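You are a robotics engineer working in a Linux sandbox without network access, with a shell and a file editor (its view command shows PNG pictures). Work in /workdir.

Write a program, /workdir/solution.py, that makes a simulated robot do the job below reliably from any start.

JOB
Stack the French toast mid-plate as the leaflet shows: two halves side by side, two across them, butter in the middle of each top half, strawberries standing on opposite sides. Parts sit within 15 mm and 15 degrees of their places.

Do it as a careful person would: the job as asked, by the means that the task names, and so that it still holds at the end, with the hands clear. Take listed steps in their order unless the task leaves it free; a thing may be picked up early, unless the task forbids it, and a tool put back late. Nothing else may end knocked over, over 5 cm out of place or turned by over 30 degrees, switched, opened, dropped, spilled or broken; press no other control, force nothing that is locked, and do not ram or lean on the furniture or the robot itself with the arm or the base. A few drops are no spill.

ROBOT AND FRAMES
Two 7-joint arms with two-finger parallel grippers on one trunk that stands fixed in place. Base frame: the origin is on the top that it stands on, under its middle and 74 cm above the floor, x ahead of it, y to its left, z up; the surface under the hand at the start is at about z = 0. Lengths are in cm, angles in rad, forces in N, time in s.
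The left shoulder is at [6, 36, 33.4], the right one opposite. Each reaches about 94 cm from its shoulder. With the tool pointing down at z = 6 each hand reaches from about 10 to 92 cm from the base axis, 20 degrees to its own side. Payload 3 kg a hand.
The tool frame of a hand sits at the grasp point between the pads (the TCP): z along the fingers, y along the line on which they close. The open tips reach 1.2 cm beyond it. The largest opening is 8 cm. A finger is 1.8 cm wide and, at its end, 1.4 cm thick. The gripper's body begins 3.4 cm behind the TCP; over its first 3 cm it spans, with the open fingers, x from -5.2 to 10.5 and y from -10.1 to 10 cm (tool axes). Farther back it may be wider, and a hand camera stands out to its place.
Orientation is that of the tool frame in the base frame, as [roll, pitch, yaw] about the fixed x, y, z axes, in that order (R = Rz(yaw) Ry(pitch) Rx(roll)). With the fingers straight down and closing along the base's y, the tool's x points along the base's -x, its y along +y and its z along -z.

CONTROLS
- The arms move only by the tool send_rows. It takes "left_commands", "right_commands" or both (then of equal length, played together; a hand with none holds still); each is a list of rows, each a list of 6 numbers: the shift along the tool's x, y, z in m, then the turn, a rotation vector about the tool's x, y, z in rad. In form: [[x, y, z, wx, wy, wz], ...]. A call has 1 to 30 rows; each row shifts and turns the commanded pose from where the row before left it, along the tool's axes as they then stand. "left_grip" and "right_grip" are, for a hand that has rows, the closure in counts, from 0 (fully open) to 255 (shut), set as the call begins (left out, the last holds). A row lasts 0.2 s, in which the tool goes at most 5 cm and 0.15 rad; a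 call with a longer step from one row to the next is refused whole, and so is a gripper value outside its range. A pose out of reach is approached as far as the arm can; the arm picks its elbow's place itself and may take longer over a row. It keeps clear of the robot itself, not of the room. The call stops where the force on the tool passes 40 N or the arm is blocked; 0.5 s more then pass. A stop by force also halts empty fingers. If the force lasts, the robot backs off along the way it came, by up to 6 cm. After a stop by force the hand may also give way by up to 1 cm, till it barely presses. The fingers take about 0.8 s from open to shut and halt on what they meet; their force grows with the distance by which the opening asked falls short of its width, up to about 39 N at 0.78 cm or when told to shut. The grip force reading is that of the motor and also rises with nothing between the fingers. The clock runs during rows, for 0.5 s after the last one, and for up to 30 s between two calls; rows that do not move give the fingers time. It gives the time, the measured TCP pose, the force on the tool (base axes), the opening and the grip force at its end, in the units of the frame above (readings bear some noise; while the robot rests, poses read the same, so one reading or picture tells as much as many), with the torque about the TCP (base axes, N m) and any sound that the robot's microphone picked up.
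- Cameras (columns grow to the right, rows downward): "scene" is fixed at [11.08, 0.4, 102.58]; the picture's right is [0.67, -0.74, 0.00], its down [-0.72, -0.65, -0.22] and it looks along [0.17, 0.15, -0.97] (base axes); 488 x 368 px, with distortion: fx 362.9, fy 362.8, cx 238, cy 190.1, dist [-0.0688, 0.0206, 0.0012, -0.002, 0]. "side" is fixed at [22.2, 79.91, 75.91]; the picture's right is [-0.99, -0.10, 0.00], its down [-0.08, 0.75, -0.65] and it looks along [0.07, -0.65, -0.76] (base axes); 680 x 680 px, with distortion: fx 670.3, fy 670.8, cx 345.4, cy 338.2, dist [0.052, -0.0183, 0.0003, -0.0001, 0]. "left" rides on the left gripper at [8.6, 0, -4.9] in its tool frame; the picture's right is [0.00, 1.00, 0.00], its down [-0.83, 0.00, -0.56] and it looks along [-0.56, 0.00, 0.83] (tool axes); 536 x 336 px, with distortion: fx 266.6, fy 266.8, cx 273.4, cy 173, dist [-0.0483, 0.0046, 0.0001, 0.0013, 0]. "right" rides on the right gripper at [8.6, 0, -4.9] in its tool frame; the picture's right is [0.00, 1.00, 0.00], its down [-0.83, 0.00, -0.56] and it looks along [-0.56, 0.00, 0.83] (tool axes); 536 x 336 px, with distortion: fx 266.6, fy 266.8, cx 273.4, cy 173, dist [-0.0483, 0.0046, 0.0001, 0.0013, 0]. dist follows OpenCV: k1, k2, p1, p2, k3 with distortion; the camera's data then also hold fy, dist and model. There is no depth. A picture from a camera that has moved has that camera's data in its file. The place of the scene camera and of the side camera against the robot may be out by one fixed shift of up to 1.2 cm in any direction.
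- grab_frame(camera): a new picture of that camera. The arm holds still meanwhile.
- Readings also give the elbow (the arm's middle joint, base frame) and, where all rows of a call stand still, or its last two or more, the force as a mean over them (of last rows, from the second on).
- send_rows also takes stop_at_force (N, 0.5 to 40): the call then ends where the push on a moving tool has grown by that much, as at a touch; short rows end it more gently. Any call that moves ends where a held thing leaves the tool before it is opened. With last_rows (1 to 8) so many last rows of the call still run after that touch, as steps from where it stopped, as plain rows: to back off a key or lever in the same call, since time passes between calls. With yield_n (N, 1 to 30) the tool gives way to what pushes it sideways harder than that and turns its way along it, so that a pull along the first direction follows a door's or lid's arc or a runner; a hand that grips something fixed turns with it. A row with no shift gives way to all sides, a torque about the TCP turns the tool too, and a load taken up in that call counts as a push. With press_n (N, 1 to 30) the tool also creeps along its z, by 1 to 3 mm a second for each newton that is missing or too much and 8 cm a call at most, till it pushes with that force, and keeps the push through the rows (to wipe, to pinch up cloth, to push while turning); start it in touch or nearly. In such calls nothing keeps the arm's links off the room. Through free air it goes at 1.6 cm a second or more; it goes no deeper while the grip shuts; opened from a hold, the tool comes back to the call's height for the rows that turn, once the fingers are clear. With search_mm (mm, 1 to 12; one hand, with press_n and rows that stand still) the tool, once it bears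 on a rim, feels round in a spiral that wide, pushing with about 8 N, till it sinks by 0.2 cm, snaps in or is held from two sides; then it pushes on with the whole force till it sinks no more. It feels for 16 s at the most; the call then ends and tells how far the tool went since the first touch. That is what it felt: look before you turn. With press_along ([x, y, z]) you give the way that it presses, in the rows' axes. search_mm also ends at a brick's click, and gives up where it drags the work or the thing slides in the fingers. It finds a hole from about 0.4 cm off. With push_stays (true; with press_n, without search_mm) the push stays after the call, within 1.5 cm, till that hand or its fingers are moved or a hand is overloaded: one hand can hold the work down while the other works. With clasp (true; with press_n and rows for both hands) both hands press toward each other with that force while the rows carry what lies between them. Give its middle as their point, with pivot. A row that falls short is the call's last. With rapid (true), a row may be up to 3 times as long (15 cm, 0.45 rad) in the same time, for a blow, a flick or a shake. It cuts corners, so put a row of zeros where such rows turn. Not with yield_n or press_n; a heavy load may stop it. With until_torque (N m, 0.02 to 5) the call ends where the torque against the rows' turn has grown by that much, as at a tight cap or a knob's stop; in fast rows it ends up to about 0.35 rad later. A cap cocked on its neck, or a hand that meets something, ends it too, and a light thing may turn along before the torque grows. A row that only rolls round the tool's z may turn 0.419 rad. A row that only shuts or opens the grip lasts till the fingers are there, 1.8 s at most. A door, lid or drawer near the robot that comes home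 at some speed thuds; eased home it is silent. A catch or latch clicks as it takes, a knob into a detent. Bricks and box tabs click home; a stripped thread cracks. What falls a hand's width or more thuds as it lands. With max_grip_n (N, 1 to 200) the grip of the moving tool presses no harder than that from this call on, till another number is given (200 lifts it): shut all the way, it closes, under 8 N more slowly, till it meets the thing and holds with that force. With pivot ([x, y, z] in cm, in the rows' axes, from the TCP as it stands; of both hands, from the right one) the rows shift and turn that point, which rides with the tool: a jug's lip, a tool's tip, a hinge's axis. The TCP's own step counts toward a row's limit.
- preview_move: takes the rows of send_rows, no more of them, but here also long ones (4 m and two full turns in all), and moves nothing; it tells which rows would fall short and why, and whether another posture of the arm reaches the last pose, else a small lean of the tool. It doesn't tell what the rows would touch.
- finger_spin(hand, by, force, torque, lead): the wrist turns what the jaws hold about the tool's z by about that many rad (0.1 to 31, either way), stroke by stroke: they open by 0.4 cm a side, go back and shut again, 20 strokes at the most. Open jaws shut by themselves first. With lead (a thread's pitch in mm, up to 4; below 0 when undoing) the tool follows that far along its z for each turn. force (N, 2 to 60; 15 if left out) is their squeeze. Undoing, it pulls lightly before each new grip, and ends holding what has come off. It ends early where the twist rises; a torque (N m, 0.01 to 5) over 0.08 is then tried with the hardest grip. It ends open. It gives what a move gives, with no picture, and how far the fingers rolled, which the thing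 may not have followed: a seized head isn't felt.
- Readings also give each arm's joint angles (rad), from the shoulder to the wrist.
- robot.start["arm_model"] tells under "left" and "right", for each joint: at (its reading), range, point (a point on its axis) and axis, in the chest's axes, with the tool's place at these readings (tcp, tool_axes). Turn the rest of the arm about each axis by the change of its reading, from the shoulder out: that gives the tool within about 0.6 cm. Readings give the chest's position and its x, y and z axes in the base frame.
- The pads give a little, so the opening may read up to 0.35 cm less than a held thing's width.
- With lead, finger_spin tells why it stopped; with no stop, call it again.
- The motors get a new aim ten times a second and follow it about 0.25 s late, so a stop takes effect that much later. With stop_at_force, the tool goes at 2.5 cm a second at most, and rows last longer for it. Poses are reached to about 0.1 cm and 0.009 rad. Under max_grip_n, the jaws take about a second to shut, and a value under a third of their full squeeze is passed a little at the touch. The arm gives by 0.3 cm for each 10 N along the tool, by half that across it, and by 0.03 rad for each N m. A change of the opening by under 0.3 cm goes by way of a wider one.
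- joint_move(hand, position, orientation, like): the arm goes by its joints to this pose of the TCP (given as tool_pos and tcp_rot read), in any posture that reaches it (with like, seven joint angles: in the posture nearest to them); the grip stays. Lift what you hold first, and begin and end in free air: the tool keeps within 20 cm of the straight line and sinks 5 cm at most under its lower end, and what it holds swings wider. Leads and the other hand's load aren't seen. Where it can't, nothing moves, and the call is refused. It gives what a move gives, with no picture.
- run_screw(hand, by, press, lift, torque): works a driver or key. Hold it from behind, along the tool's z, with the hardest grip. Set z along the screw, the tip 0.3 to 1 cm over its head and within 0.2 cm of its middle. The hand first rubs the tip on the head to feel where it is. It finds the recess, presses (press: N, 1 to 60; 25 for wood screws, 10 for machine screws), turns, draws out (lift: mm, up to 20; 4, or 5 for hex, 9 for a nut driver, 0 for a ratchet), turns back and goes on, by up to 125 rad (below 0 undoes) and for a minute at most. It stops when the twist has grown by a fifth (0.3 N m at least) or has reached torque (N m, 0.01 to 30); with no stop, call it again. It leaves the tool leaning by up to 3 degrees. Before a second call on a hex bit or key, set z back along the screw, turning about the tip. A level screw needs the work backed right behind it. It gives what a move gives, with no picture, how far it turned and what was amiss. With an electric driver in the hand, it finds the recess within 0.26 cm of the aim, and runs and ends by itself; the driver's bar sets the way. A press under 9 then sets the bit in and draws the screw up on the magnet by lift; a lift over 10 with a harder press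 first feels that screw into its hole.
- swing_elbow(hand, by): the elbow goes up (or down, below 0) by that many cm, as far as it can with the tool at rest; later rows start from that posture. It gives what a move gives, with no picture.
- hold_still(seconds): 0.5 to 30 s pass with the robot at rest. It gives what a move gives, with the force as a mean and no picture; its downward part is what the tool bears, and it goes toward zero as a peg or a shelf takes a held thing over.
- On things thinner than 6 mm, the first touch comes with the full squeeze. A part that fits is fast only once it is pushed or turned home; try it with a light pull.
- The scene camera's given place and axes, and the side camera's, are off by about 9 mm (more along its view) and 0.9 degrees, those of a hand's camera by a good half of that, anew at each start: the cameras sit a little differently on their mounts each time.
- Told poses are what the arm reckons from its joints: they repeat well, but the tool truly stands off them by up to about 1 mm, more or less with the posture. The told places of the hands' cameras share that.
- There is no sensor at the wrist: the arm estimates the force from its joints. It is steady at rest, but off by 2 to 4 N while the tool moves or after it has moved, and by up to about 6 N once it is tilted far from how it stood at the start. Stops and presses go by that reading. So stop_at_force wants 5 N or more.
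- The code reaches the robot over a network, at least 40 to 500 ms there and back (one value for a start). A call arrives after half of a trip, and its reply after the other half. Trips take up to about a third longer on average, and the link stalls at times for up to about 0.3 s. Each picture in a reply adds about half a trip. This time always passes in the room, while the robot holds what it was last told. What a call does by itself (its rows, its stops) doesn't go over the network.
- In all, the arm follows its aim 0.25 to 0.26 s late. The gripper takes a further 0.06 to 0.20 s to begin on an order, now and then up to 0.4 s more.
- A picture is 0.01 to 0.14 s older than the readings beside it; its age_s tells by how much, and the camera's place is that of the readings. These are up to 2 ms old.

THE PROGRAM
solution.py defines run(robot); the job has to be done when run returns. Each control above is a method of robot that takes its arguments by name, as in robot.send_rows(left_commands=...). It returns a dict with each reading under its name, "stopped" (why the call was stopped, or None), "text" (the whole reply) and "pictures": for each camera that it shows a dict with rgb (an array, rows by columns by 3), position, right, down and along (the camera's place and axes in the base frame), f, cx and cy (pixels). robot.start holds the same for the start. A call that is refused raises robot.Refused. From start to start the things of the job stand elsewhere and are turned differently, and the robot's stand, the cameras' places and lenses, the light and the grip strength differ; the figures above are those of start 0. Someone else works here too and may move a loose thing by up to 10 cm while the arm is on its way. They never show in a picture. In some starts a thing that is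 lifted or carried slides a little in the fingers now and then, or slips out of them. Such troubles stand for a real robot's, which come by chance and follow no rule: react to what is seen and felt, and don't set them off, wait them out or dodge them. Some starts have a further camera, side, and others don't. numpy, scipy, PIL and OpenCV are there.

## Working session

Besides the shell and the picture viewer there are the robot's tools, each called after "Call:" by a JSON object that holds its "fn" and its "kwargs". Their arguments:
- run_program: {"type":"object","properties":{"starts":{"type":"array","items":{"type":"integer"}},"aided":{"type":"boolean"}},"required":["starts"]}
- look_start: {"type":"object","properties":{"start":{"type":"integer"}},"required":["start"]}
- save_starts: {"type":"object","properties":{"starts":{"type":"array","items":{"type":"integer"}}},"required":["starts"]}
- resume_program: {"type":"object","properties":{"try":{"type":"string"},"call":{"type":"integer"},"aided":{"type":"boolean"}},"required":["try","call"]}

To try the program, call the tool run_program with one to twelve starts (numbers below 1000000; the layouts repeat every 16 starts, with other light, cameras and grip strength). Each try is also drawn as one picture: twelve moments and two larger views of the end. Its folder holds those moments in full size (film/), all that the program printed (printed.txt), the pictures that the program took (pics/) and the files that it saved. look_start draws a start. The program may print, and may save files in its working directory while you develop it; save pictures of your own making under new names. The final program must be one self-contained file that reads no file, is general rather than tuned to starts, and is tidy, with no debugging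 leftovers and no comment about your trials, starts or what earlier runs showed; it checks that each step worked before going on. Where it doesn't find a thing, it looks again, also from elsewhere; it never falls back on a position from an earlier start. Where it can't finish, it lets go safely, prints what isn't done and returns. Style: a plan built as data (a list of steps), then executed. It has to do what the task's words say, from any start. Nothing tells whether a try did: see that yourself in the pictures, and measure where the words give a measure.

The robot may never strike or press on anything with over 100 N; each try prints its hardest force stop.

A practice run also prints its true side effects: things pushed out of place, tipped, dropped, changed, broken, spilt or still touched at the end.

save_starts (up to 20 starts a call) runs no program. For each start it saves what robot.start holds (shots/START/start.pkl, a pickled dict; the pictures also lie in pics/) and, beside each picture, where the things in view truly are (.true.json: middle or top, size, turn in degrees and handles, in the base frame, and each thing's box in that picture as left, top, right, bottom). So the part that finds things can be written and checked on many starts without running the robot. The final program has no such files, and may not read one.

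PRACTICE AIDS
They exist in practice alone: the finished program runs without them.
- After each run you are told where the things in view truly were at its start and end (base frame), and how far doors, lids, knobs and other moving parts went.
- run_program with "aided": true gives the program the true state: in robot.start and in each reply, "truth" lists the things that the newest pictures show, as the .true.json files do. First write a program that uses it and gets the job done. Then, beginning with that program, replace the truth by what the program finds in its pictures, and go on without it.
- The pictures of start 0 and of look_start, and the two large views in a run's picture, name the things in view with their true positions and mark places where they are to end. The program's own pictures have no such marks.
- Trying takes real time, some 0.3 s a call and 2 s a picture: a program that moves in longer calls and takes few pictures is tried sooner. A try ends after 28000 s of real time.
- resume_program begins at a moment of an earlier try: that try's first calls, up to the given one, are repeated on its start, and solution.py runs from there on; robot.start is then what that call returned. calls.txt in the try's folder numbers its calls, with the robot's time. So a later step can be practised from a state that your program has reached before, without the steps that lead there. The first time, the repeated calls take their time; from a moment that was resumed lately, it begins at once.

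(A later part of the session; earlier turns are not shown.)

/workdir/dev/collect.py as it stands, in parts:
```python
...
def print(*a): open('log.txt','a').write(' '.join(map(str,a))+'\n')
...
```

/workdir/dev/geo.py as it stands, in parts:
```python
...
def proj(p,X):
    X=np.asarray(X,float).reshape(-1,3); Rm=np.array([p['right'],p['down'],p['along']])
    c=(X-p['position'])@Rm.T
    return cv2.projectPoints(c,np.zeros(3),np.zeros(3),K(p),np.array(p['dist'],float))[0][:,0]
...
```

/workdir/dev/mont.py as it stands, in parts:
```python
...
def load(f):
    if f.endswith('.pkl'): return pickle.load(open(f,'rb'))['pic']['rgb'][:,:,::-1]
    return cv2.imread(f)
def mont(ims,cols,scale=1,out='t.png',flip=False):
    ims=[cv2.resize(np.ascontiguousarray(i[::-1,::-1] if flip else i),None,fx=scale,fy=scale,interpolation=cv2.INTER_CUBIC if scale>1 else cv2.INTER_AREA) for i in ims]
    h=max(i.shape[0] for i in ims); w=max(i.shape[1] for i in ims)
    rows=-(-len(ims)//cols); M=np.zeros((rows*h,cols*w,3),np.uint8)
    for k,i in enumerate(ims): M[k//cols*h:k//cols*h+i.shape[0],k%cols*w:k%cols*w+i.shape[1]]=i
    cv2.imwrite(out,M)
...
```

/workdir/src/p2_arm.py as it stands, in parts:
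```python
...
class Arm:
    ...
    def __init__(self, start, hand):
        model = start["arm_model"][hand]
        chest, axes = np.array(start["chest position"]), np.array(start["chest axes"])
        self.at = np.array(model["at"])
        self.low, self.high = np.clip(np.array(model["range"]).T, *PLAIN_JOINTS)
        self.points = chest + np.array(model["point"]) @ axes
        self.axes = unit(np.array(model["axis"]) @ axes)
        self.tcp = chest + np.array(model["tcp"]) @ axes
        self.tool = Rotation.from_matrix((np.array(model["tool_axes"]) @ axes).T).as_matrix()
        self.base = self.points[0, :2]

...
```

View /workdir/t.png

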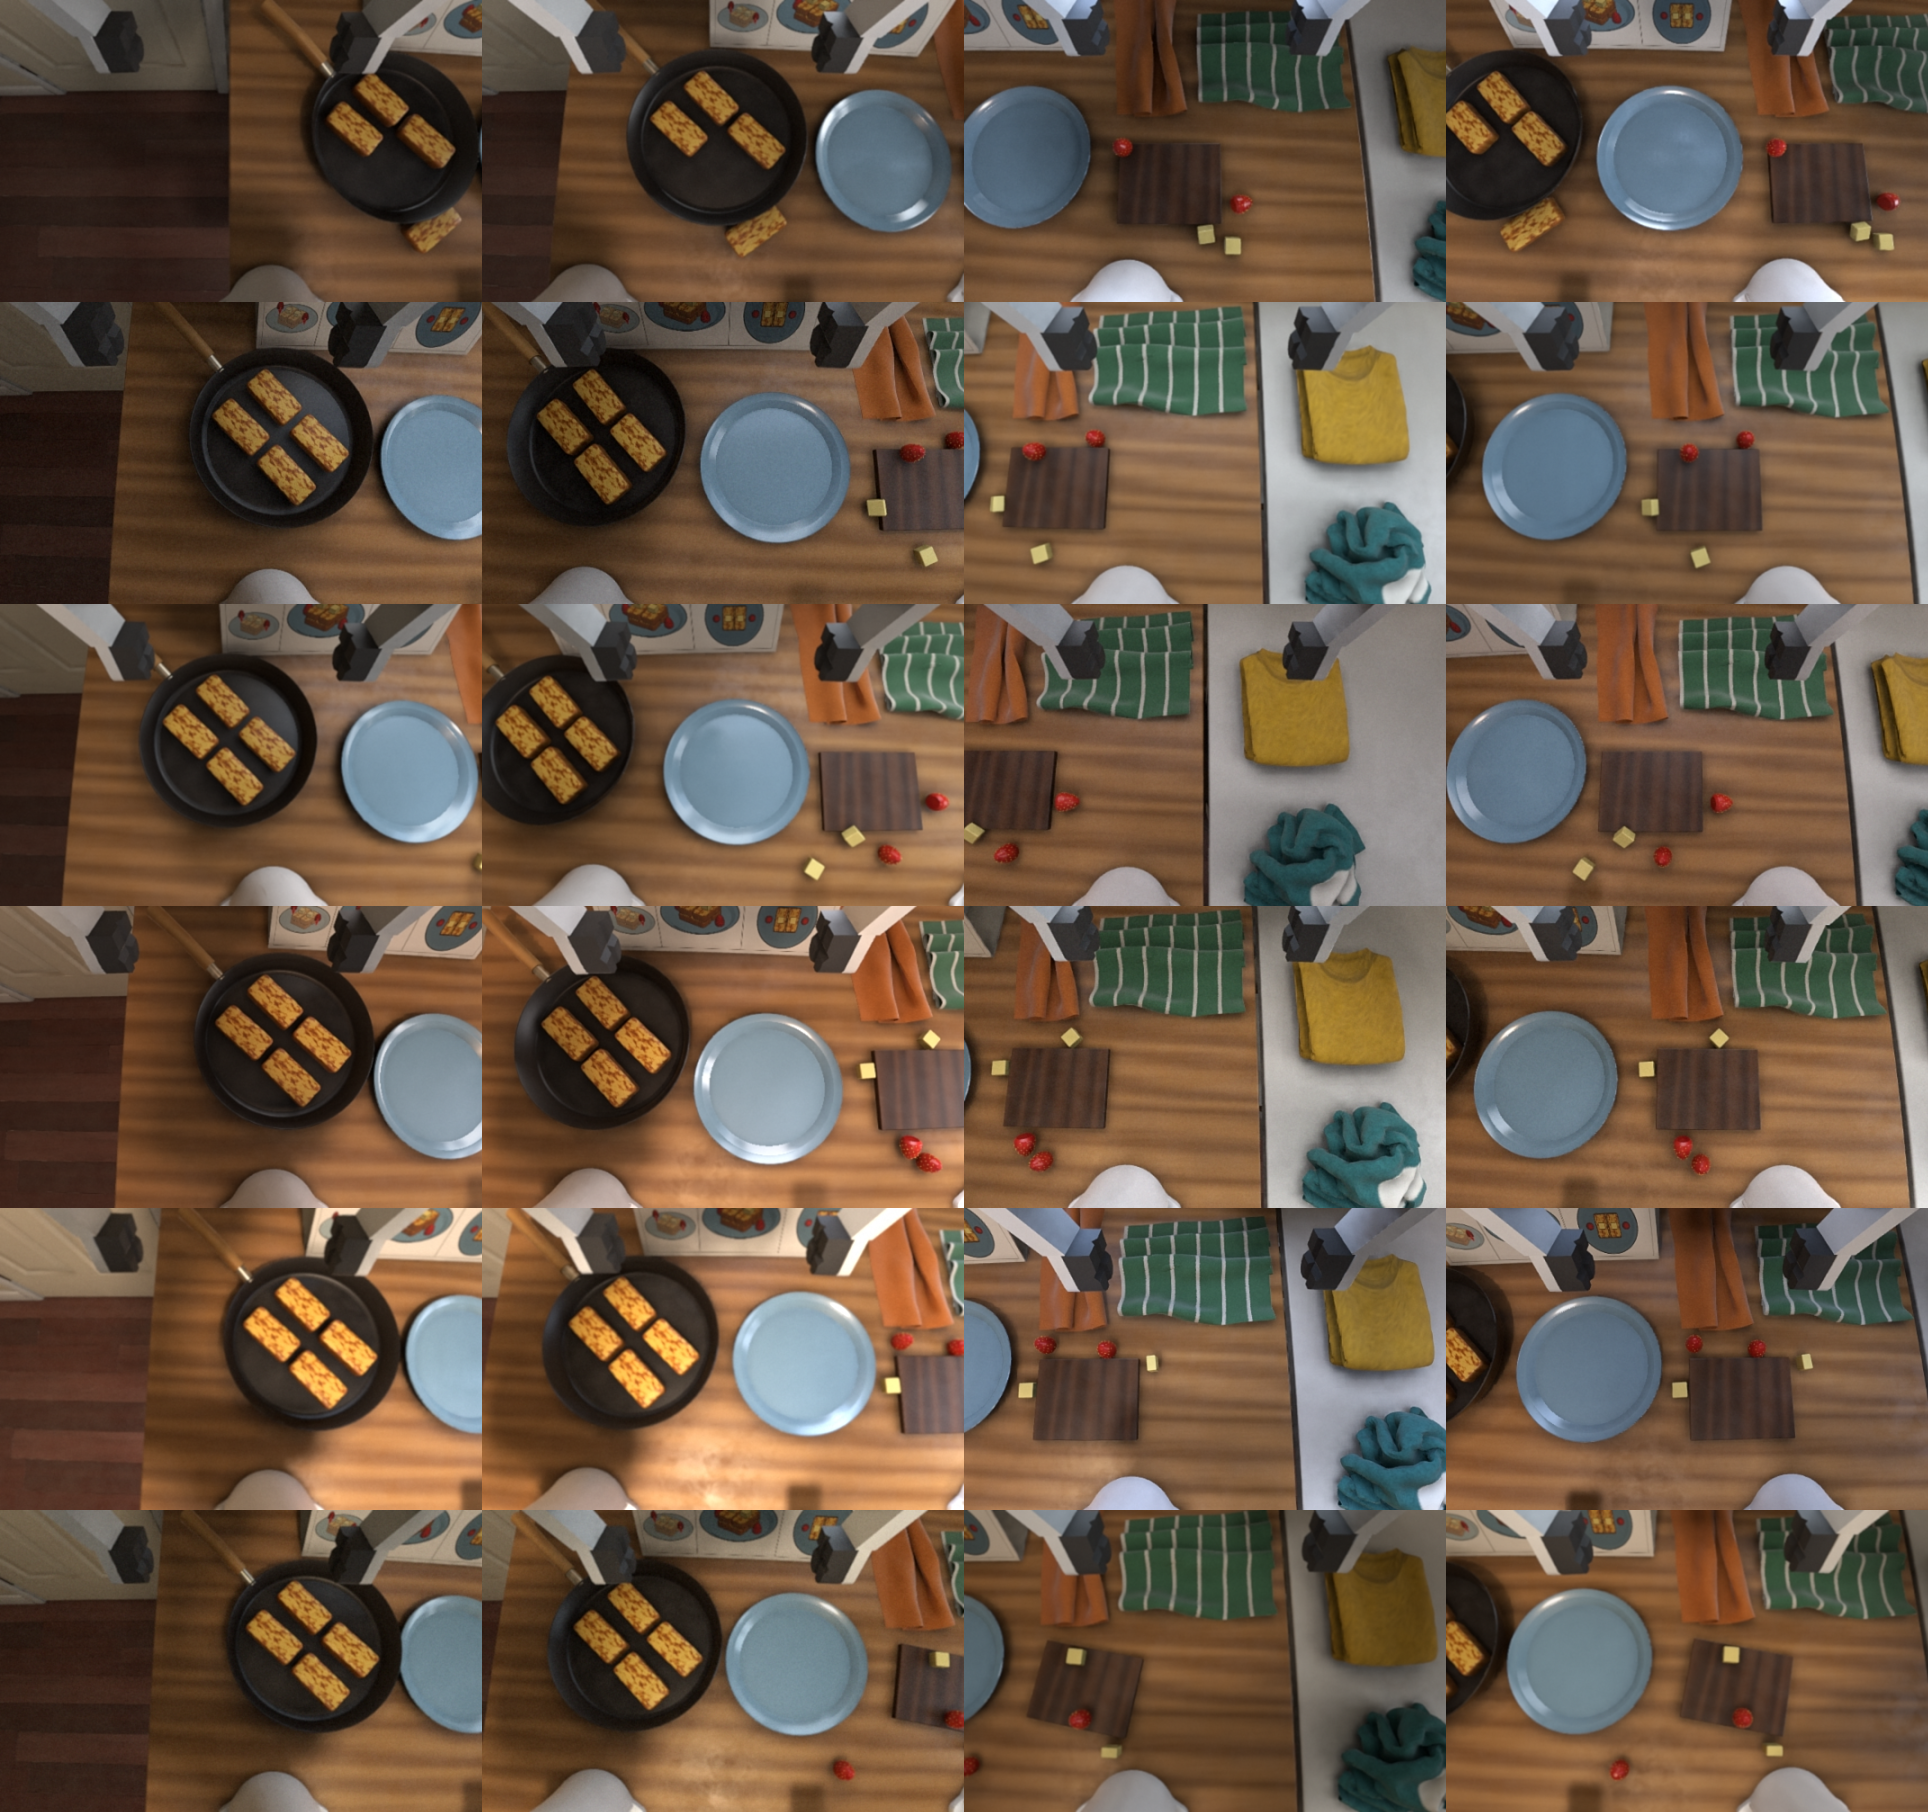

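Call:
{"fn": "run_program", "kwargs": {"starts": [16,18,21,23,24,26,27,28,30,31], "aided": true}}

```text
start 16: the program ran to its end; ended at 112 s after 67 calls; force stops 0; side effects: none; picture: runs/009_start16/film.png
truly, at the start (base frame, cm): breakfast plate middle [29.1, 12.6, 1.1], turned -81.0 degrees; french toast half middle [36.5, 50.7, 1.6], turned -133.0 degrees; french toast half middle [34.3, 37.1, 1.6], turned -134.0 degrees; butter piece middle [29.8, -25.3, 0.8], turned -111.0 degrees; hulled strawberry middle [27.5, -7.9, 3.0], turned 53.0 degrees; french toast half middle [28.6, 42.8, 1.6], turned -136.0 degrees; french toast half middle [42.2, 45.0, 1.6], turned -137.0 degrees; butter piece middle [15.8, -9.4, 0.8], turned -14.0 degrees; hulled strawberry middle [19.6, -25.2, 1.3], turned 117.0 degrees; orange napkin middle [52.0, -8.6, 0.7], its own corners [[38.8, -12.5, 0.1], [64.5, -13.5, 0.1], [65.1, -0.2, 0.1], [38.9, -2.7, 0.1]], 46% lying open; serving leaflet middle [62.0, 23.0, 13.3], turned -90.0 degrees; large skillet middle [41.3, 49.9, 3.6], turned -135.0 degrees; striped towel middle [50.9, -32.3, 0.5], its own corners [[43.3, -18.0, 0.1], [42.4, -46.3, 0.1], [62.6, -46.4, 0.1], [60.4, -17.9, 0.1]], 48% lying open
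truly, at the end (base frame, cm): breakfast plate middle [29.1, 12.6, 1.1], turned -81.0 degrees; french toast half middle [36.5, 50.7, 1.6], turned -133.0 degrees; french toast half middle [34.3, 37.1, 1.6], turned -134.0 degrees; butter piece middle [29.8, -25.3, 0.8], turned -111.0 degrees; hulled strawberry middle [27.5, -7.9, 3.0], turned 53.0 degrees; french toast half middle [28.6, 42.8, 1.6], turned -136.0 degrees; french toast half middle [42.2, 45.0, 1.6], turned -137.0 degrees; butter piece middle [15.8, -9.4, 0.8], turned -14.0 degrees; hulled strawberry middle [19.6, -25.2, 1.3], turned 117.0 degrees; folded yellow t-shirt middle [41.5, -65.5, 3.1], turned -89.0 degrees; folded yellow t-shirt middle [42.5, -65.0, 1.0], turned -91.0 degrees; teal t-shirt middle [13.9, -65.9, 3.3], its own corners (two of the hem, then the upper outer ends) [[18.4, -65.3, 0.3], [14.3, -64.6, 0.1], [9.2, -58.7, 0.1], [15.8, -76.1, 0.1]], the middle of its top edge [8.5, -67.3, 0.7], 21% lying open; large skillet middle [41.3, 49.9, 3.6], turned -135.0 degrees

start 18: the program ran to its end; ended at 102 s after 68 calls; force stops 0; side effects: none; picture: runs/009_start18/film.png
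truly, at the start (base frame, cm): breakfast plate middle [32.6, 14.4, 1.1], turned -93.0 degrees; french toast half middle [36.5, 50.7, 1.6], turned -133.0 degrees; french toast half middle [34.3, 37.1, 1.6], turned -134.0 degrees; butter piece middle [15.2, 9.8, 0.8], turned 113.0 degrees; hulled strawberry middle [18.9, -24.7, 1.8], turned 88.0 degrees; french toast half middle [28.6, 42.8, 1.6], turned -136.0 degrees; french toast half middle [42.2, 45.0, 1.6], turned -137.0 degrees; butter piece middle [13.6, -9.0, 0.8], turned 129.0 degrees; hulled strawberry middle [20.3, -17.4, 3.0], turned 176.0 degrees; large skillet middle [41.3, 49.9, 3.6], turned -135.0 degrees; serving leaflet middle [63.0, 26.7, 13.3], turned -89.0 degrees; orange napkin middle [52.0, -8.6, 0.7], its own corners [[38.8, -12.5, 0.1], [64.5, -13.5, 0.1], [65.1, -0.2, 0.1], [38.9, -2.7, 0.1]], 46% lying open; striped towel middle [50.9, -32.3, 0.5], its own corners [[43.3, -18.0, 0.1], [42.4, -46.3, 0.1], [62.6, -46.4, 0.1], [60.4, -17.9, 0.1]], 48% lying open
truly, at the end (base frame, cm): breakfast plate middle [32.6, 14.4, 1.1], turned -93.0 degrees; french toast half middle [36.5, 50.7, 1.6], turned -133.0 degrees; french toast half middle [34.3, 37.1, 1.6], turned -134.0 degrees; butter piece middle [15.2, 9.8, 0.8], turned 113.0 degrees; hulled strawberry middle [18.9, -24.7, 1.8], turned 88.0 degrees; french toast half middle [28.6, 42.8, 1.6], turned -136.0 degrees; french toast half middle [42.2, 45.0, 1.6], turned -137.0 degrees; butter piece middle [13.6, -9.0, 0.8], turned 129.0 degrees; hulled strawberry middle [20.3, -17.4, 3.0], turned 176.0 degrees; folded yellow t-shirt middle [41.5, -65.5, 3.1], turned -89.0 degrees; folded yellow t-shirt middle [42.5, -65.0, 1.0], turned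 -91.0 degrees; teal t-shirt middle [13.9, -65.9, 3.3], its own corners (two of the hem, then the upper outer ends) [[18.4, -65.3, 0.3], [14.3, -64.6, 0.1], [9.2, -58.7, 0.1], [15.8, -76.1, 0.1]], the middle of its top edge [8.5, -67.3, 0.7], 21% lying open; large skillet middle [41.3, 49.9, 3.6], turned -135.0 degrees

start 21: the program ran to its end; ended at 114 s after 72 calls; force stops 0; side effects: none; picture: runs/009_start21/film.png
truly, at the start (base frame, cm): breakfast plate middle [31.4, 16.1, 1.1], turned -89.0 degrees; french toast half middle [36.5, 50.7, 1.6], turned -134.0 degrees; french toast half middle [34.3, 37.1, 1.6], turned -134.0 degrees; butter piece middle [26.6, -18.6, 2.0], turned 82.0 degrees; hulled strawberry middle [14.4, -17.9, 1.8], turned 131.0 degrees; french toast half middle [28.6, 42.8, 1.6], turned -136.0 degrees; french toast half middle [42.2, 45.0, 1.6], turned -137.0 degrees; butter piece middle [13.4, 3.1, 0.8], turned -139.0 degrees; hulled strawberry middle [35.1, -27.4, 1.8], turned 26.0 degrees; serving leaflet middle [62.6, 22.3, 13.3], turned -92.0 degrees; large skillet middle [41.4, 49.9, 3.6], turned -135.0 degrees; orange napkin middle [52.0, -8.6, 0.7], its own corners [[38.8, -12.6, 0.1], [64.5, -13.5, 0.1], [65.1, -0.2, 0.1], [38.9, -2.8, 0.1]], 46% lying open
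truly, at the end (base frame, cm): breakfast plate middle [31.4, 16.1, 1.1], turned -89.0 degrees; french toast half middle [36.5, 50.7, 1.6], turned -134.0 degrees; french toast half middle [34.3, 37.1, 1.6], turned -134.0 degrees; butter piece middle [26.6, -18.6, 2.0], turned 82.0 degrees; hulled strawberry middle [14.4, -17.9, 1.8], turned 131.0 degrees; french toast half middle [28.6, 42.8, 1.6], turned -136.0 degrees; french toast half middle [42.2, 45.0, 1.6], turned -137.0 degrees; butter piece middle [13.4, 3.1, 0.8], turned -139.0 degrees; hulled strawberry middle [35.1, -27.4, 1.8], turned 26.0 degrees; folded yellow t-shirt middle [41.5, -65.5, 3.1], turned -89.0 degrees; folded yellow t-shirt middle [42.5, -65.1, 1.0], turned -91.0 degrees; teal t-shirt middle [13.9, -65.9, 3.3], its own corners (two of the hem, then the upper outer ends) [[18.4, -65.3, 0.3], [14.3, -64.7, 0.1], [9.2, -58.7, 0.1], [15.8, -76.1, 0.1]], the middle of its top edge [8.5, -67.3, 0.7], 21% lying open; large skillet middle [41.4, 49.9, 3.6], turned -135.0 degrees

start 23: the program ran to its end; ended at 88 s after 67 calls; force stops 0; side effects: none; picture: runs/009_start23/film.png
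truly, at the start (base frame, cm): breakfast plate middle [30.5, 4.6, 1.1], turned -90.0 degrees; french toast half middle [36.5, 40.7, 1.6], turned -133.0 degrees; french toast half middle [34.3, 27.1, 1.6], turned -134.0 degrees; butter piece middle [24.4, -15.4, 2.0], turned -112.0 degrees; hulled strawberry middle [23.0, -35.9, 1.3], turned -26.0 degrees; french toast half middle [28.6, 32.8, 1.6], turned -136.0 degrees; french toast half middle [42.2, 35.0, 1.6], turned -137.0 degrees; butter piece middle [35.1, -14.6, 0.8], turned -97.0 degrees; hulled strawberry middle [16.1, -12.1, 1.8], turned -142.0 degrees; serving leaflet middle [62.2, 12.2, 13.3], turned -88.0 degrees; orange napkin middle [52.0, -18.6, 0.7], its own corners [[38.8, -22.5, 0.1], [64.5, -23.5, 0.1], [65.1, -10.2, 0.1], [38.9, -12.7, 0.1]], 46% lying open; large skillet middle [41.3, 39.9, 3.6], turned -135.0 degrees; striped towel middle [50.9, -42.3, 0.5], its own corners [[43.3, -28.0, 0.1], [42.4, -56.3, 0.1], [62.6, -56.4, 0.1], [60.4, -27.9, 0.1]], 48% lying open
truly, at the end (base frame, cm): breakfast plate middle [30.5, 4.6, 1.1], turned -90.0 degrees; french toast half middle [36.5, 40.7, 1.6], turned -133.0 degrees; french toast half middle [34.3, 27.1, 1.6], turned -134.0 degrees; butter piece middle [24.4, -15.4, 2.0], turned -112.0 degrees; hulled strawberry middle [23.0, -35.9, 1.3], turned -26.0 degrees; french toast half middle [28.6, 32.8, 1.6], turned -136.0 degrees; french toast half middle [42.2, 35.0, 1.6], turned -137.0 degrees; butter piece middle [35.1, -14.6, 0.8], turned -97.0 degrees; hulled strawberry middle [16.1, -12.1, 1.8], turned -142.0 degrees; folded yellow t-shirt middle [41.5, -75.5, 3.1], turned -89.0 degrees; folded yellow t-shirt middle [42.5, -75.0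, 1.0], turned -91.0 degrees; teal t-shirt middle [13.9, -75.9, 3.3], its own corners (two of the hem, then the upper outer ends) [[18.4, -75.3, 0.3], [14.3, -74.6, 0.1], [9.2, -68.7, 0.1], [15.8, -86.1, 0.1]], the middle of its top edge [8.5, -77.3, 0.7], 21% lying open; large skillet middle [41.3, 39.9, 3.6], turned -135.0 degrees; striped towel middle [50.9, -42.3, 0.5], its own corners [[43.3, -28.0, 0.1], [42.4, -56.3, 0.1], [62.6, -56.4, 0.1], [60.4, -27.9, 0.1]], 48% lying open

start 24: the program ran to its end; ended at 110 s after 67 calls; force stops 0; side effects: none; picture: runs/009_start24/film.png
truly, at the start (base frame, cm): breakfast plate middle [32.0, 13.5, 1.1], turned -90.0 degrees; french toast half middle [36.5, 50.7, 1.6], turned -133.0 degrees; french toast half middle [34.3, 37.1, 1.6], turned -134.0 degrees; butter piece middle [32.9, -13.8, 2.0], turned 133.0 degrees; hulled strawberry middle [14.9, 10.5, 1.8], turned -77.0 degrees; french toast half middle [28.6, 42.8, 1.6], turned -136.0 degrees; french toast half middle [42.2, 45.0, 1.6], turned -137.0 degrees; butter piece middle [15.6, -22.4, 0.8], turned 143.0 degrees; hulled strawberry middle [17.4, 0.1, 1.3], turned 8.0 degrees; large skillet middle [41.3, 49.9, 3.6], turned -135.0 degrees; orange napkin middle [52.0, -8.6, 0.7], its own corners [[38.8, -12.5, 0.1], [64.5, -13.5, 0.1], [65.1, -0.2, 0.1], [38.9, -2.7, 0.1]], 46% lying open; serving leaflet middle [62.4, 23.1, 13.3], turned -87.0 degrees; garnish board middle [26.2, -13.0, 0.6], turned 0.0 degrees; striped towel middle [50.9, -32.3, 0.5], its own corners [[43.3, -18.0, 0.1], [42.4, -46.3, 0.1], [62.6, -46.4, 0.1], [60.4, -17.9, 0.1]], 48% lying open
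truly, at the end (base frame, cm): breakfast plate middle [32.0, 13.5, 1.1], turned -90.0 degrees; french toast half middle [36.5, 50.7, 1.6], turned -133.0 degrees; french toast half middle [34.3, 37.1, 1.6], turned -134.0 degrees; butter piece middle [32.9, -13.8, 2.0], turned 133.0 degrees; hulled strawberry middle [14.9, 10.5, 1.8], turned -77.0 degrees; french toast half middle [28.6, 42.8, 1.6], turned -136.0 degrees; french toast half middle [42.2, 45.0, 1.6], turned -137.0 degrees; butter piece middle [15.6, -22.4, 0.8], turned 143.0 degrees; hulled strawberry middle [17.4, 0.1, 1.3], turned 8.0 degrees; folded yellow t-shirt middle [41.5, -65.5, 3.1], turned -89.0 degrees; folded yellow t-shirt middle [42.5, -65.0, 1.0], turned -91.0 degrees; teal t-shirt middle [13.9, -65.9, 3.3], its own corners (two of the hem, then the upper outer ends) [[18.4, -65.3, 0.3], [14.3, -64.6, 0.1], [9.2, -58.7, 0.1], [15.8, -76.1, 0.1]], the middle of its top edge [8.5, -67.3, 0.7], 21% lying open; large skillet middle [41.3, 49.9, 3.6], turned -135.0 degrees

start 26: the program ran to its end; ended at 90 s after 67 calls; force stops 0; side effects: none; picture: runs/009_start26/film.png
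truly, at the start (base frame, cm): breakfast plate middle [30.5, 12.9, 1.1], turned -92.0 degrees; french toast half middle [36.5, 50.7, 1.6], turned -134.0 degrees; french toast half middle [34.3, 37.1, 1.6], turned -134.0 degrees; butter piece middle [28.2, -5.9, 2.0], turned 102.0 degrees; hulled strawberry middle [15.0, -20.9, 1.8], turned -117.0 degrees; french toast half middle [28.6, 42.8, 1.6], turned -136.0 degrees; french toast half middle [42.2, 45.0, 1.6], turned -137.0 degrees; butter piece middle [14.2, -14.8, 0.8], turned -15.0 degrees; hulled strawberry middle [13.9, -8.2, 1.8], turned -166.0 degrees; serving leaflet middle [62.9, 25.2, 13.3], turned -91.0 degrees; orange napkin middle [52.0, -8.6, 0.7], its own corners [[38.8, -12.6, 0.1], [64.5, -13.5, 0.1], [65.1, -0.2, 0.1], [38.9, -2.8, 0.1]], 46% lying open; large skillet middle [41.4, 49.9, 3.6], turned -135.0 degrees; garnish board middle [26.4, -12.9, 0.6], turned 0.0 degrees
truly, at the end (base frame, cm): breakfast plate middle [30.5, 12.9, 1.1], turned -92.0 degrees; french toast half middle [36.5, 50.7, 1.6], turned -134.0 degrees; french toast half middle [34.3, 37.1, 1.6], turned -134.0 degrees; butter piece middle [28.2, -5.9, 2.0], turned 102.0 degrees; hulled strawberry middle [15.0, -20.9, 1.8], turned -117.0 degrees; french toast half middle [28.6, 42.8, 1.6], turned -136.0 degrees; french toast half middle [42.2, 45.0, 1.6], turned -137.0 degrees; butter piece middle [14.2, -14.8, 0.8], turned -15.0 degrees; hulled strawberry middle [13.9, -8.2, 1.8], turned -166.0 degrees; folded yellow t-shirt middle [41.5, -65.5, 3.1], turned -89.0 degrees; folded yellow t-shirt middle [42.5, -65.1, 1.0], turned -91.0 degrees; teal t-shirt middle [13.9, -65.9, 3.3], its own corners (two of the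 hem, then the upper outer ends) [[18.4, -65.3, 0.3], [14.3, -64.7, 0.1], [9.2, -58.7, 0.1], [15.8, -76.1, 0.1]], the middle of its top edge [8.5, -67.3, 0.7], 21% lying open; large skillet middle [41.4, 49.9, 3.6], turned -135.0 degrees

start 27: the program ran to its end; ended at 84 s after 69 calls; force stops 0; side effects: none; picture: runs/009_start27/film.png
truly, at the start (base frame, cm): breakfast plate middle [32.7, 3.0, 1.1], turned -92.0 degrees; french toast half middle [36.5, 40.7, 1.6], turned -133.0 degrees; french toast half middle [34.3, 27.1, 1.6], turned -134.0 degrees; butter piece middle [12.9, -13.6, 0.8], turned 35.0 degrees; hulled strawberry middle [31.1, -20.3, 3.0], turned -46.0 degrees; french toast half middle [28.6, 32.8, 1.6], turned -136.0 degrees; french toast half middle [42.2, 35.0, 1.6], turned -137.0 degrees; butter piece middle [22.5, -23.9, 2.0], turned 62.0 degrees; hulled strawberry middle [12.8, -21.1, 1.8], turned 13.0 degrees; serving leaflet middle [62.1, 13.8, 13.3], turned -93.0 degrees; large skillet middle [41.3, 39.9, 3.6], turned -135.0 degrees; orange napkin middle [52.0, -18.6, 0.7], its own corners [[38.8, -22.5, 0.1], [64.5, -23.5, 0.1], [65.1, -10.2, 0.1], [38.9, -12.7, 0.1]], 46% lying open; striped towel middle [50.9, -42.3, 0.5], its own corners [[43.3, -28.0, 0.1], [42.4, -56.3, 0.1], [62.6, -56.4, 0.1], [60.4, -27.9, 0.1]], 48% lying open; garnish board middle [25.0, -24.6, 0.6], turned 7.0 degrees
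truly, at the end (base frame, cm): breakfast plate middle [32.7, 3.0, 1.1], turned -92.0 degrees; french toast half middle [36.5, 40.7, 1.6], turned -133.0 degrees; french toast half middle [34.3, 27.1, 1.6], turned -134.0 degrees; butter piece middle [12.9, -13.6, 0.8], turned 35.0 degrees; hulled strawberry middle [31.1, -20.3, 3.0], turned -46.0 degrees; french toast half middle [28.6, 32.8, 1.6], turned -136.0 degrees; french toast half middle [42.2, 35.0, 1.6], turned -137.0 degrees; butter piece middle [22.5, -23.9, 2.0], turned 62.0 degrees; hulled strawberry middle [12.8, -21.1, 1.8], turned 13.0 degrees; folded yellow t-shirt middle [41.5, -75.5, 3.1], turned -89.0 degrees; folded yellow t-shirt middle [42.5, -75.0, 1.0], turned -91.0 degrees; teal t-shirt middle [13.9, -75.9, 3.3], its own corners (two of the hem, then the upper outer ends) [[18.4, -75.3, 0.3], [14.3, -74.6, 0.1], [9.2, -68.7, 0.1], [15.8, -86.1, 0.1]], the middle of its top edge [8.5, -77.3, 0.7], 21% lying open; large skillet middle [41.3, 39.9, 3.6], turned -135.0 degrees; striped towel middle [50.9, -42.3, 0.5], its own corners [[43.3, -28.0, 0.1], [42.4, -56.3, 0.1], [62.6, -56.4, 0.1], [60.4, -27.9, 0.1]], 48% lying open

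start 28: the program ran to its end; ended at 100 s after 65 calls; force stops 0; side effects: none; picture: runs/009_start28/film.png
truly, at the start (base frame, cm): breakfast plate middle [31.8, -16.4, 1.1], turned -90.0 degrees; french toast half middle [36.5, 20.7, 1.6], turned -133.0 degrees; french toast half middle [34.3, 7.1, 1.6], turned -134.0 degrees; butter piece middle [17.4, -50.9, 0.8], turned -134.0 degrees; hulled strawberry middle [24.4, -30.8, 1.3], turned 180.0 degrees; french toast half middle [28.6, 12.8, 1.6], turned -136.0 degrees; french toast half middle [42.2, 15.0, 1.6], turned -137.0 degrees; butter piece middle [14.8, -26.8, 0.8], turned 2.0 degrees; hulled strawberry middle [32.1, -40.3, 3.0], turned 176.0 degrees; serving leaflet middle [62.0, -6.4, 13.3], turned -92.0 degrees; orange napkin middle [52.0, -38.6, 0.7], its own corners [[38.8, -42.5, 0.1], [64.5, -43.5, 0.1], [65.1, -30.2, 0.1], [38.9, -32.7, 0.1]], 46% lying open; garnish board middle [26.2, -43.0, 0.6], turned 0.0 degrees; large skillet middle [41.4, 19.9, 3.6], turned -135.0 degrees; striped towel middle [51.0, -62.3, 0.5], its own corners [[43.3, -48.0, 0.1], [42.4, -76.3, 0.1], [62.6, -76.4, 0.1], [60.4, -47.9, 0.1]], 48% lying open
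truly, at the end (base frame, cm): breakfast plate middle [31.8, -16.4, 1.1], turned -90.0 degrees; french toast half middle [36.5, 20.7, 1.6], turned -133.0 degrees; french toast half middle [34.3, 7.1, 1.6], turned -134.0 degrees; butter piece middle [17.4, -50.9, 0.8], turned -134.0 degrees; hulled strawberry middle [24.4, -30.8, 1.3], turned 180.0 degrees; french toast half middle [28.6, 12.8, 1.6], turned -136.0 degrees; french toast half middle [42.2, 15.0, 1.6], turned -137.0 degrees; butter piece middle [14.8, -26.8, 0.8], turned 2.0 degrees; hulled strawberry middle [32.1, -40.3, 3.0], turned 176.0 degrees; striped towel middle [51.0, -62.3, 0.5], its own corners [[43.3, -48.0, 0.1], [42.4, -76.3, 0.1], [62.6, -76.4, 0.1], [60.4, -47.9, 0.1]], 48% lying open; garnish board middle [26.2, -43.0, 0.6], turned 0.0 degrees

start 30: the program ran to its end; ended at 97 s after 73 calls; force stops 0; side effects: none; picture: runs/009_start30/film.png
truly, at the start (base frame, cm): breakfast plate middle [29.6, 16.3, 1.1], turned -93.0 degrees; french toast half middle [36.5, 50.7, 1.6], turned -133.0 degrees; french toast half middle [34.3, 37.1, 1.6], turned -134.0 degrees; butter piece middle [23.3, -22.0, 2.0], turned -53.0 degrees; hulled strawberry middle [27.7, -14.0, 3.0], turned 98.0 degrees; french toast half middle [28.6, 42.8, 1.6], turned -136.0 degrees; french toast half middle [42.2, 45.0, 1.6], turned -137.0 degrees; butter piece middle [35.5, -8.4, 0.8], turned 174.0 degrees; hulled strawberry middle [13.9, -16.9, 1.8], turned 125.0 degrees; large skillet middle [41.3, 49.9, 3.6], turned -135.0 degrees; orange napkin middle [52.0, -8.6, 0.7], its own corners [[38.8, -12.5, 0.1], [64.5, -13.5, 0.1], [65.1, -0.2, 0.1], [38.9, -2.7, 0.1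]], 46% lying open; serving leaflet middle [62.5, 28.1, 13.3], turned -92.0 degrees
truly, at the end (base frame, cm): breakfast plate middle [29.6, 16.3, 1.1], turned -93.0 degrees; french toast half middle [36.5, 50.7, 1.6], turned -133.0 degrees; french toast half middle [34.3, 37.1, 1.6], turned -134.0 degrees; butter piece middle [23.3, -22.0, 2.0], turned -53.0 degrees; hulled strawberry middle [27.7, -14.0, 3.0], turned 98.0 degrees; french toast half middle [28.6, 42.8, 1.6], turned -136.0 degrees; french toast half middle [42.2, 45.0, 1.6], turned -137.0 degrees; butter piece middle [35.5, -8.4, 0.8], turned 174.0 degrees; hulled strawberry middle [13.9, -16.9, 1.8], turned 125.0 degrees; folded yellow t-shirt middle [41.5, -65.5, 3.1], turned -89.0 degrees; folded yellow t-shirt middle [42.5, -65.0, 1.0], turned -91.0 degrees; teal t-shirt middle [13.9, -65.9, 3.3], its own corners (two of the hem, then the upper outer ends) [[18.4, -65.3, 0.3], [14.3, -64.6, 0.1], [9.2, -58.7, 0.1], [15.8, -76.1, 0.1]], the middle of its top edge [8.5, -67.3, 0.7], 21% lying open; large skillet middle [41.3, 49.9, 3.6], turned -135.0 degrees

start 31: the program ran to its end; ended at 115 s after 67 calls; force stops 0; side effects: none; picture: runs/009_start31/film.png
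truly, at the start (base frame, cm): breakfast plate middle [32.6, 13.2, 1.1], turned -98.0 degrees; french toast half middle [36.5, 50.7, 1.6], turned -133.0 degrees; french toast half middle [34.3, 37.1, 1.6], turned -134.0 degrees; butter piece middle [32.9, -16.2, 2.0], turned 171.0 degrees; hulled strawberry middle [20.3, -4.8, 3.0], turned 168.0 degrees; french toast half middle [28.6, 42.8, 1.6], turned -136.0 degrees; french toast half middle [42.2, 45.0, 1.6], turned -137.0 degrees; butter piece middle [22.3, -22.8, 1.4], turned 99.0 degrees; hulled strawberry middle [14.4, -23.1, 1.8], turned 94.0 degrees; large skillet middle [41.3, 49.9, 3.6], turned -135.0 degrees; orange napkin middle [52.0, -8.6, 0.7], its own corners [[38.8, -12.5, 0.1], [64.5, -13.5, 0.1], [65.1, -0.2, 0.1], [38.9, -2.7, 0.1]], 46% lying open; serving leaflet middle [62.0, 25.4, 13.3], turned -90.0 degrees; garnish board middle [26.4, -12.5, 0.6], turned 2.0 degrees; striped towel middle [50.9, -32.3, 0.5], its own corners [[43.3, -18.0, 0.1], [42.4, -46.3, 0.1], [62.6, -46.4, 0.1], [60.4, -17.9, 0.1]], 48% lying open
truly, at the end (base frame, cm): breakfast plate middle [32.6, 13.2, 1.1], turned -98.0 degrees; french toast half middle [36.5, 50.7, 1.6], turned -133.0 degrees; french toast half middle [34.3, 37.1, 1.6], turned -134.0 degrees; butter piece middle [32.9, -16.2, 2.0], turned 171.0 degrees; hulled strawberry middle [20.3, -4.8, 3.0], turned 168.0 degrees; french toast half middle [28.6, 42.8, 1.6], turned -136.0 degrees; french toast half middle [42.2, 45.0, 1.6], turned -137.0 degrees; butter piece middle [22.3, -22.8, 1.4], turned 99.0 degrees; hulled strawberry middle [14.4, -23.1, 1.8], turned 94.0 degrees; folded yellow t-shirt middle [41.5, -65.5, 3.1], turned -89.0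 degrees; folded yellow t-shirt middle [42.5, -65.0, 1.0], turned -91.0 degrees; teal t-shirt middle [13.9, -65.9, 3.3], its own corners (two of the hem, then the upper outer ends) [[18.4, -65.3, 0.3], [14.3, -64.6, 0.1], [9.2, -58.7, 0.1], [15.8, -76.1, 0.1]], the middle of its top edge [8.5, -67.3, 0.7], 21% lying open; large skillet middle [41.3, 49.9, 3.6], turned -135.0 degrees
```

```bash
cd /workdir; cat > dev/data.py <<'E'
import pickle,glob,numpy as np,cv2,sys
np.set_printoptions(precision=2,suppress=True,linewidth=200)
def sets(pat='runs/00[89]_*/data.pkl'):
    for f in sorted(glob.glob(pat)):
        d=pickle.load(open(f,'rb')); d['name']=f.split('/')[1]; yield d
def things(d,n): return [t for t in d['truth'] if n in t['name']]
E
cat > dev/t_col.py <<'E'
import sys; sys.path.insert(0,'dev')
from data import *; from geo import proj
S={}
rng=np.random.default_rng(0)
def add(k,p,X,sid):
    X=np.array(X); c=(X-p['position'])@p['along']; u=proj(p,X); ok=(c>5)&(u[:,0]>5)&(u[:,0]<530)&(u[:,1]>45)&(u[:,1]<245)&(np.linalg.norm(X-p['position'],axis=1)<1.5*c)
    if ok.any(): S.setdefault(k,[]).append(np.c_[cv2.GaussianBlur(p['rgb'],(0,0),.8)[u[ok,1].astype(int),u[ok,0].astype(int)],np.full(ok.sum(),sid)])
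for n,d in enumerate(sets()):
    for v in d['views']:
        p=v['pic']; sid=2*n+(v['hand']=='right')
        pl=np.array(things(d,'plate')[0]['centre'])
        r=rng.uniform(-8,8,(30,3))*[1,1,0]; add('plate',p,pl+r,sid)
        add('table',p,pl*[1,1,0]+[15,0,0]+rng.uniform(-1,1,(20,3))*[1.5,8,0],sid)
        for t in things(d,'toast'): add('toast',p,t['centre']+np.array([0,0,1.1])+rng.uniform(-1.3,1.3,(10,3))*[1,1,0],sid)
        for t in things(d,'butter'): add('butter',p,t['centre']+rng.uniform(-.5,.5,(15,3)),sid)
        for t in things(d,'straw'): add('berry',p,t['centre']+rng.uniform(-.6,.6,(15,3)),sid)
        for t in things(d,'board'): add('board',p,t['centre']+rng.uniform(-3,3,(10,3))*[1,1,0],sid)
        for t in things(d,'napkin'): add('napkin',p,t['centre']+np.array([-7,0,0])+rng.uniform(-3,3,(10,3))*[1,1,0],sid)
        for t in things(d,'skillet'): add('pan',p,np.array(t['centre'])*[1,1,0]+[-6,-6,.5]+np.array([[1,-1,0]])*rng.uniform(7,9,(10,1)),sid)
S={k:np.vstack(v).astype(float) for k,v in S.items()}
col=dict(plate=(255,120,0),table=(60,110,160),toast=(0,200,255),butter=(150,255,255),berry=(0,0,255),board=(140,60,140),napkin=(0,120,255),pan=(0,200,0))
im=np.zeros((800,1600,3),np.uint8)
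for k,s in S.items():
    L=np.log(s[:,:3]+6); a=L[:,0]-L[:,1]; b=L[:,1]-L[:,2]; v=L.mean(1)
    print(k,len(s),'a',np.percentile(a,[1,5,50,95,99]),'b',np.percentile(b,[1,5,50,95,99]),'R',np.percentile(s[:,0],[1,50,99]))
    for x,y,z in zip(a,b,s[:,0]):
        cv2.circle(im,(int(200+x*300),int(620-y*400)),1,col[k],-1); cv2.circle(im,(int(1000+x*300),int(790-z*3)),1,col[k],-1)
for t in np.arange(-.5,2,.5):
    cv2.putText(im,f'{t}',(int(200+t*300),795),0,.5,(255,255,255)); cv2.putText(im,f'{t}',(0,int(620-t*400)),0,.5,(255,255,255))
cv2.imwrite('t.png',cv2.resize(im,None,fx=.8,fy=.8,interpolation=cv2.INTER_AREA))
for sid in range(32):
    o=[]
    for k in ('plate','table','butter','toast'):
        s=S[k][S[k][:,3]==sid]
        if len(s)>5: L=np.log(np.median(s[:,:3],0)+6); o.append(f'{k} {L[0]-L[1]:.2f} {L[1]-L[2]:.2f}')
    if sid%3==0: print(sid,o)
E
python3 dev/t_col.py
```

```text
plate 4830 a [-0.25 -0.23 -0.17 -0.06  0.01] b [-0.17 -0.16 -0.1   0.01  0.03] R [ 75.29 113.   224.71]
table 1671 a [-0.19 -0.1   0.3   0.42  0.45] b [-0.13 -0.05  0.34  0.53  0.61] R [ 64. 113. 174.]
toast 4026 a [0.21 0.24 0.35 0.57 0.62] b [0.39 0.52 0.79 1.06 1.25] R [ 80. 147. 254.]
pan 1050 a [-0.04 -0.02  0.12  0.29  0.39] b [-0.06 -0.04  0.1   0.29  0.45] R [17. 33. 99.]
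butter 3691 a [0.   0.03 0.1  0.22 0.32] b [0.22 0.32 0.45 0.59 0.74] R [ 72. 196. 255.]
berry 3261 a [0.43 0.69 1.2  1.45 1.59] b [-0.06  0.    0.22  0.49  0.6 ] R [ 74. 141. 218.]
board 1419 a [0.06 0.1  0.26 0.38 1.15] b [-0.04  0.    0.14  0.37  0.47] R [ 46.  76. 201.]
napkin 764 a [0.32 0.39 0.54 0.64 0.68] b [0.17 0.29 0.57 0.76 0.84] R [ 60.26 136.   212.37]
0 ['plate -0.20 -0.13', 'table 0.21 0.20', 'butter 0.11 0.47', 'toast 0.34 0.68']
3 ['plate -0.20 -0.14', 'table 0.29 0.35', 'butter 0.09 0.42', 'toast 0.34 0.77']
6 ['plate -0.09 -0.06', 'table 0.40 0.46', 'butter 0.09 0.46', 'toast 0.44 0.83']
9 ['plate -0.15 -0.12', 'table 0.30 0.30', 'butter 0.11 0.40', 'toast 0.35 0.80']
12 ['plate -0.17 -0.09', 'table 0.21 0.19', 'butter 0.09 0.36', 'toast 0.34 0.80']
15 ['plate -0.23 -0.12', 'table 0.19 0.22', 'butter 0.09 0.44', 'toast 0.38 0.86']
18 ['plate -0.14 -0.03', 'table 0.30 0.30', 'butter 0.10 0.50', 'toast 0.37 0.86']
21 ['plate -0.22 -0.16', 'table 0.20 0.31', 'butter 0.01 0.32', 'toast 0.34 0.74']
24 ['plate -0.17 -0.10', 'table 0.24 0.29', 'butter 0.09 0.42', 'toast 0.32 0.72']
27 ['plate -0.18 -0.14', 'table 0.15 0.11', 'butter 0.10 0.39', 'toast 0.39 0.79']
30 ['plate -0.17 -0.10', 'table 0.20 0.20', 'butter 0.06 0.38', 'toast 0.30 0.77']
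```

View /workdir/t.png

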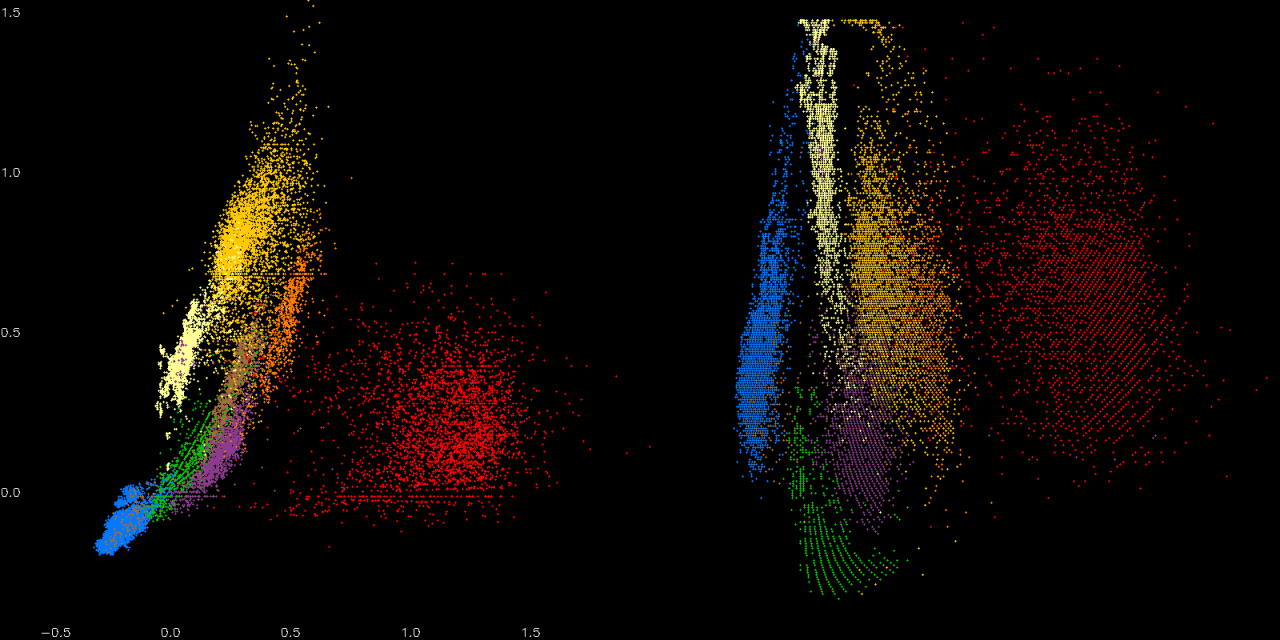

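```bash
cd /workdir; cat > dev/t_feat.py <<'E'
import sys; sys.path.insert(0,'dev')
from data import *; from mont import mont
D={d['name']:d for d in sets()}
ims=[]
for n,i in (('008_start13',3),('008_start13',7),('008_start13',14),('008_start6',6),('008_start3',16),('009_start28',17)):
    v=D[n]['views'][i]; rgb=v['pic']['rgb']
    L=np.log(cv2.GaussianBlur(rgb.astype(np.float32),(0,0),.8)+6); a=L[...,0]-L[...,1]; b=L[...,1]-L[...,2]
    cm=lambda x,lo,hi: cv2.applyColorMap(np.clip((x-lo)/(hi-lo)*255,0,255).astype(np.uint8),cv2.COLORMAP_TURBO)
    ims+=[rgb[:,:,::-1],cm(b-1.2*a,-.5,.5),cm(a,-.3,.7)]
mont(ims,3,.95,flip=True)
E
python3 dev/t_feat.py
```

```text
(no output)
```

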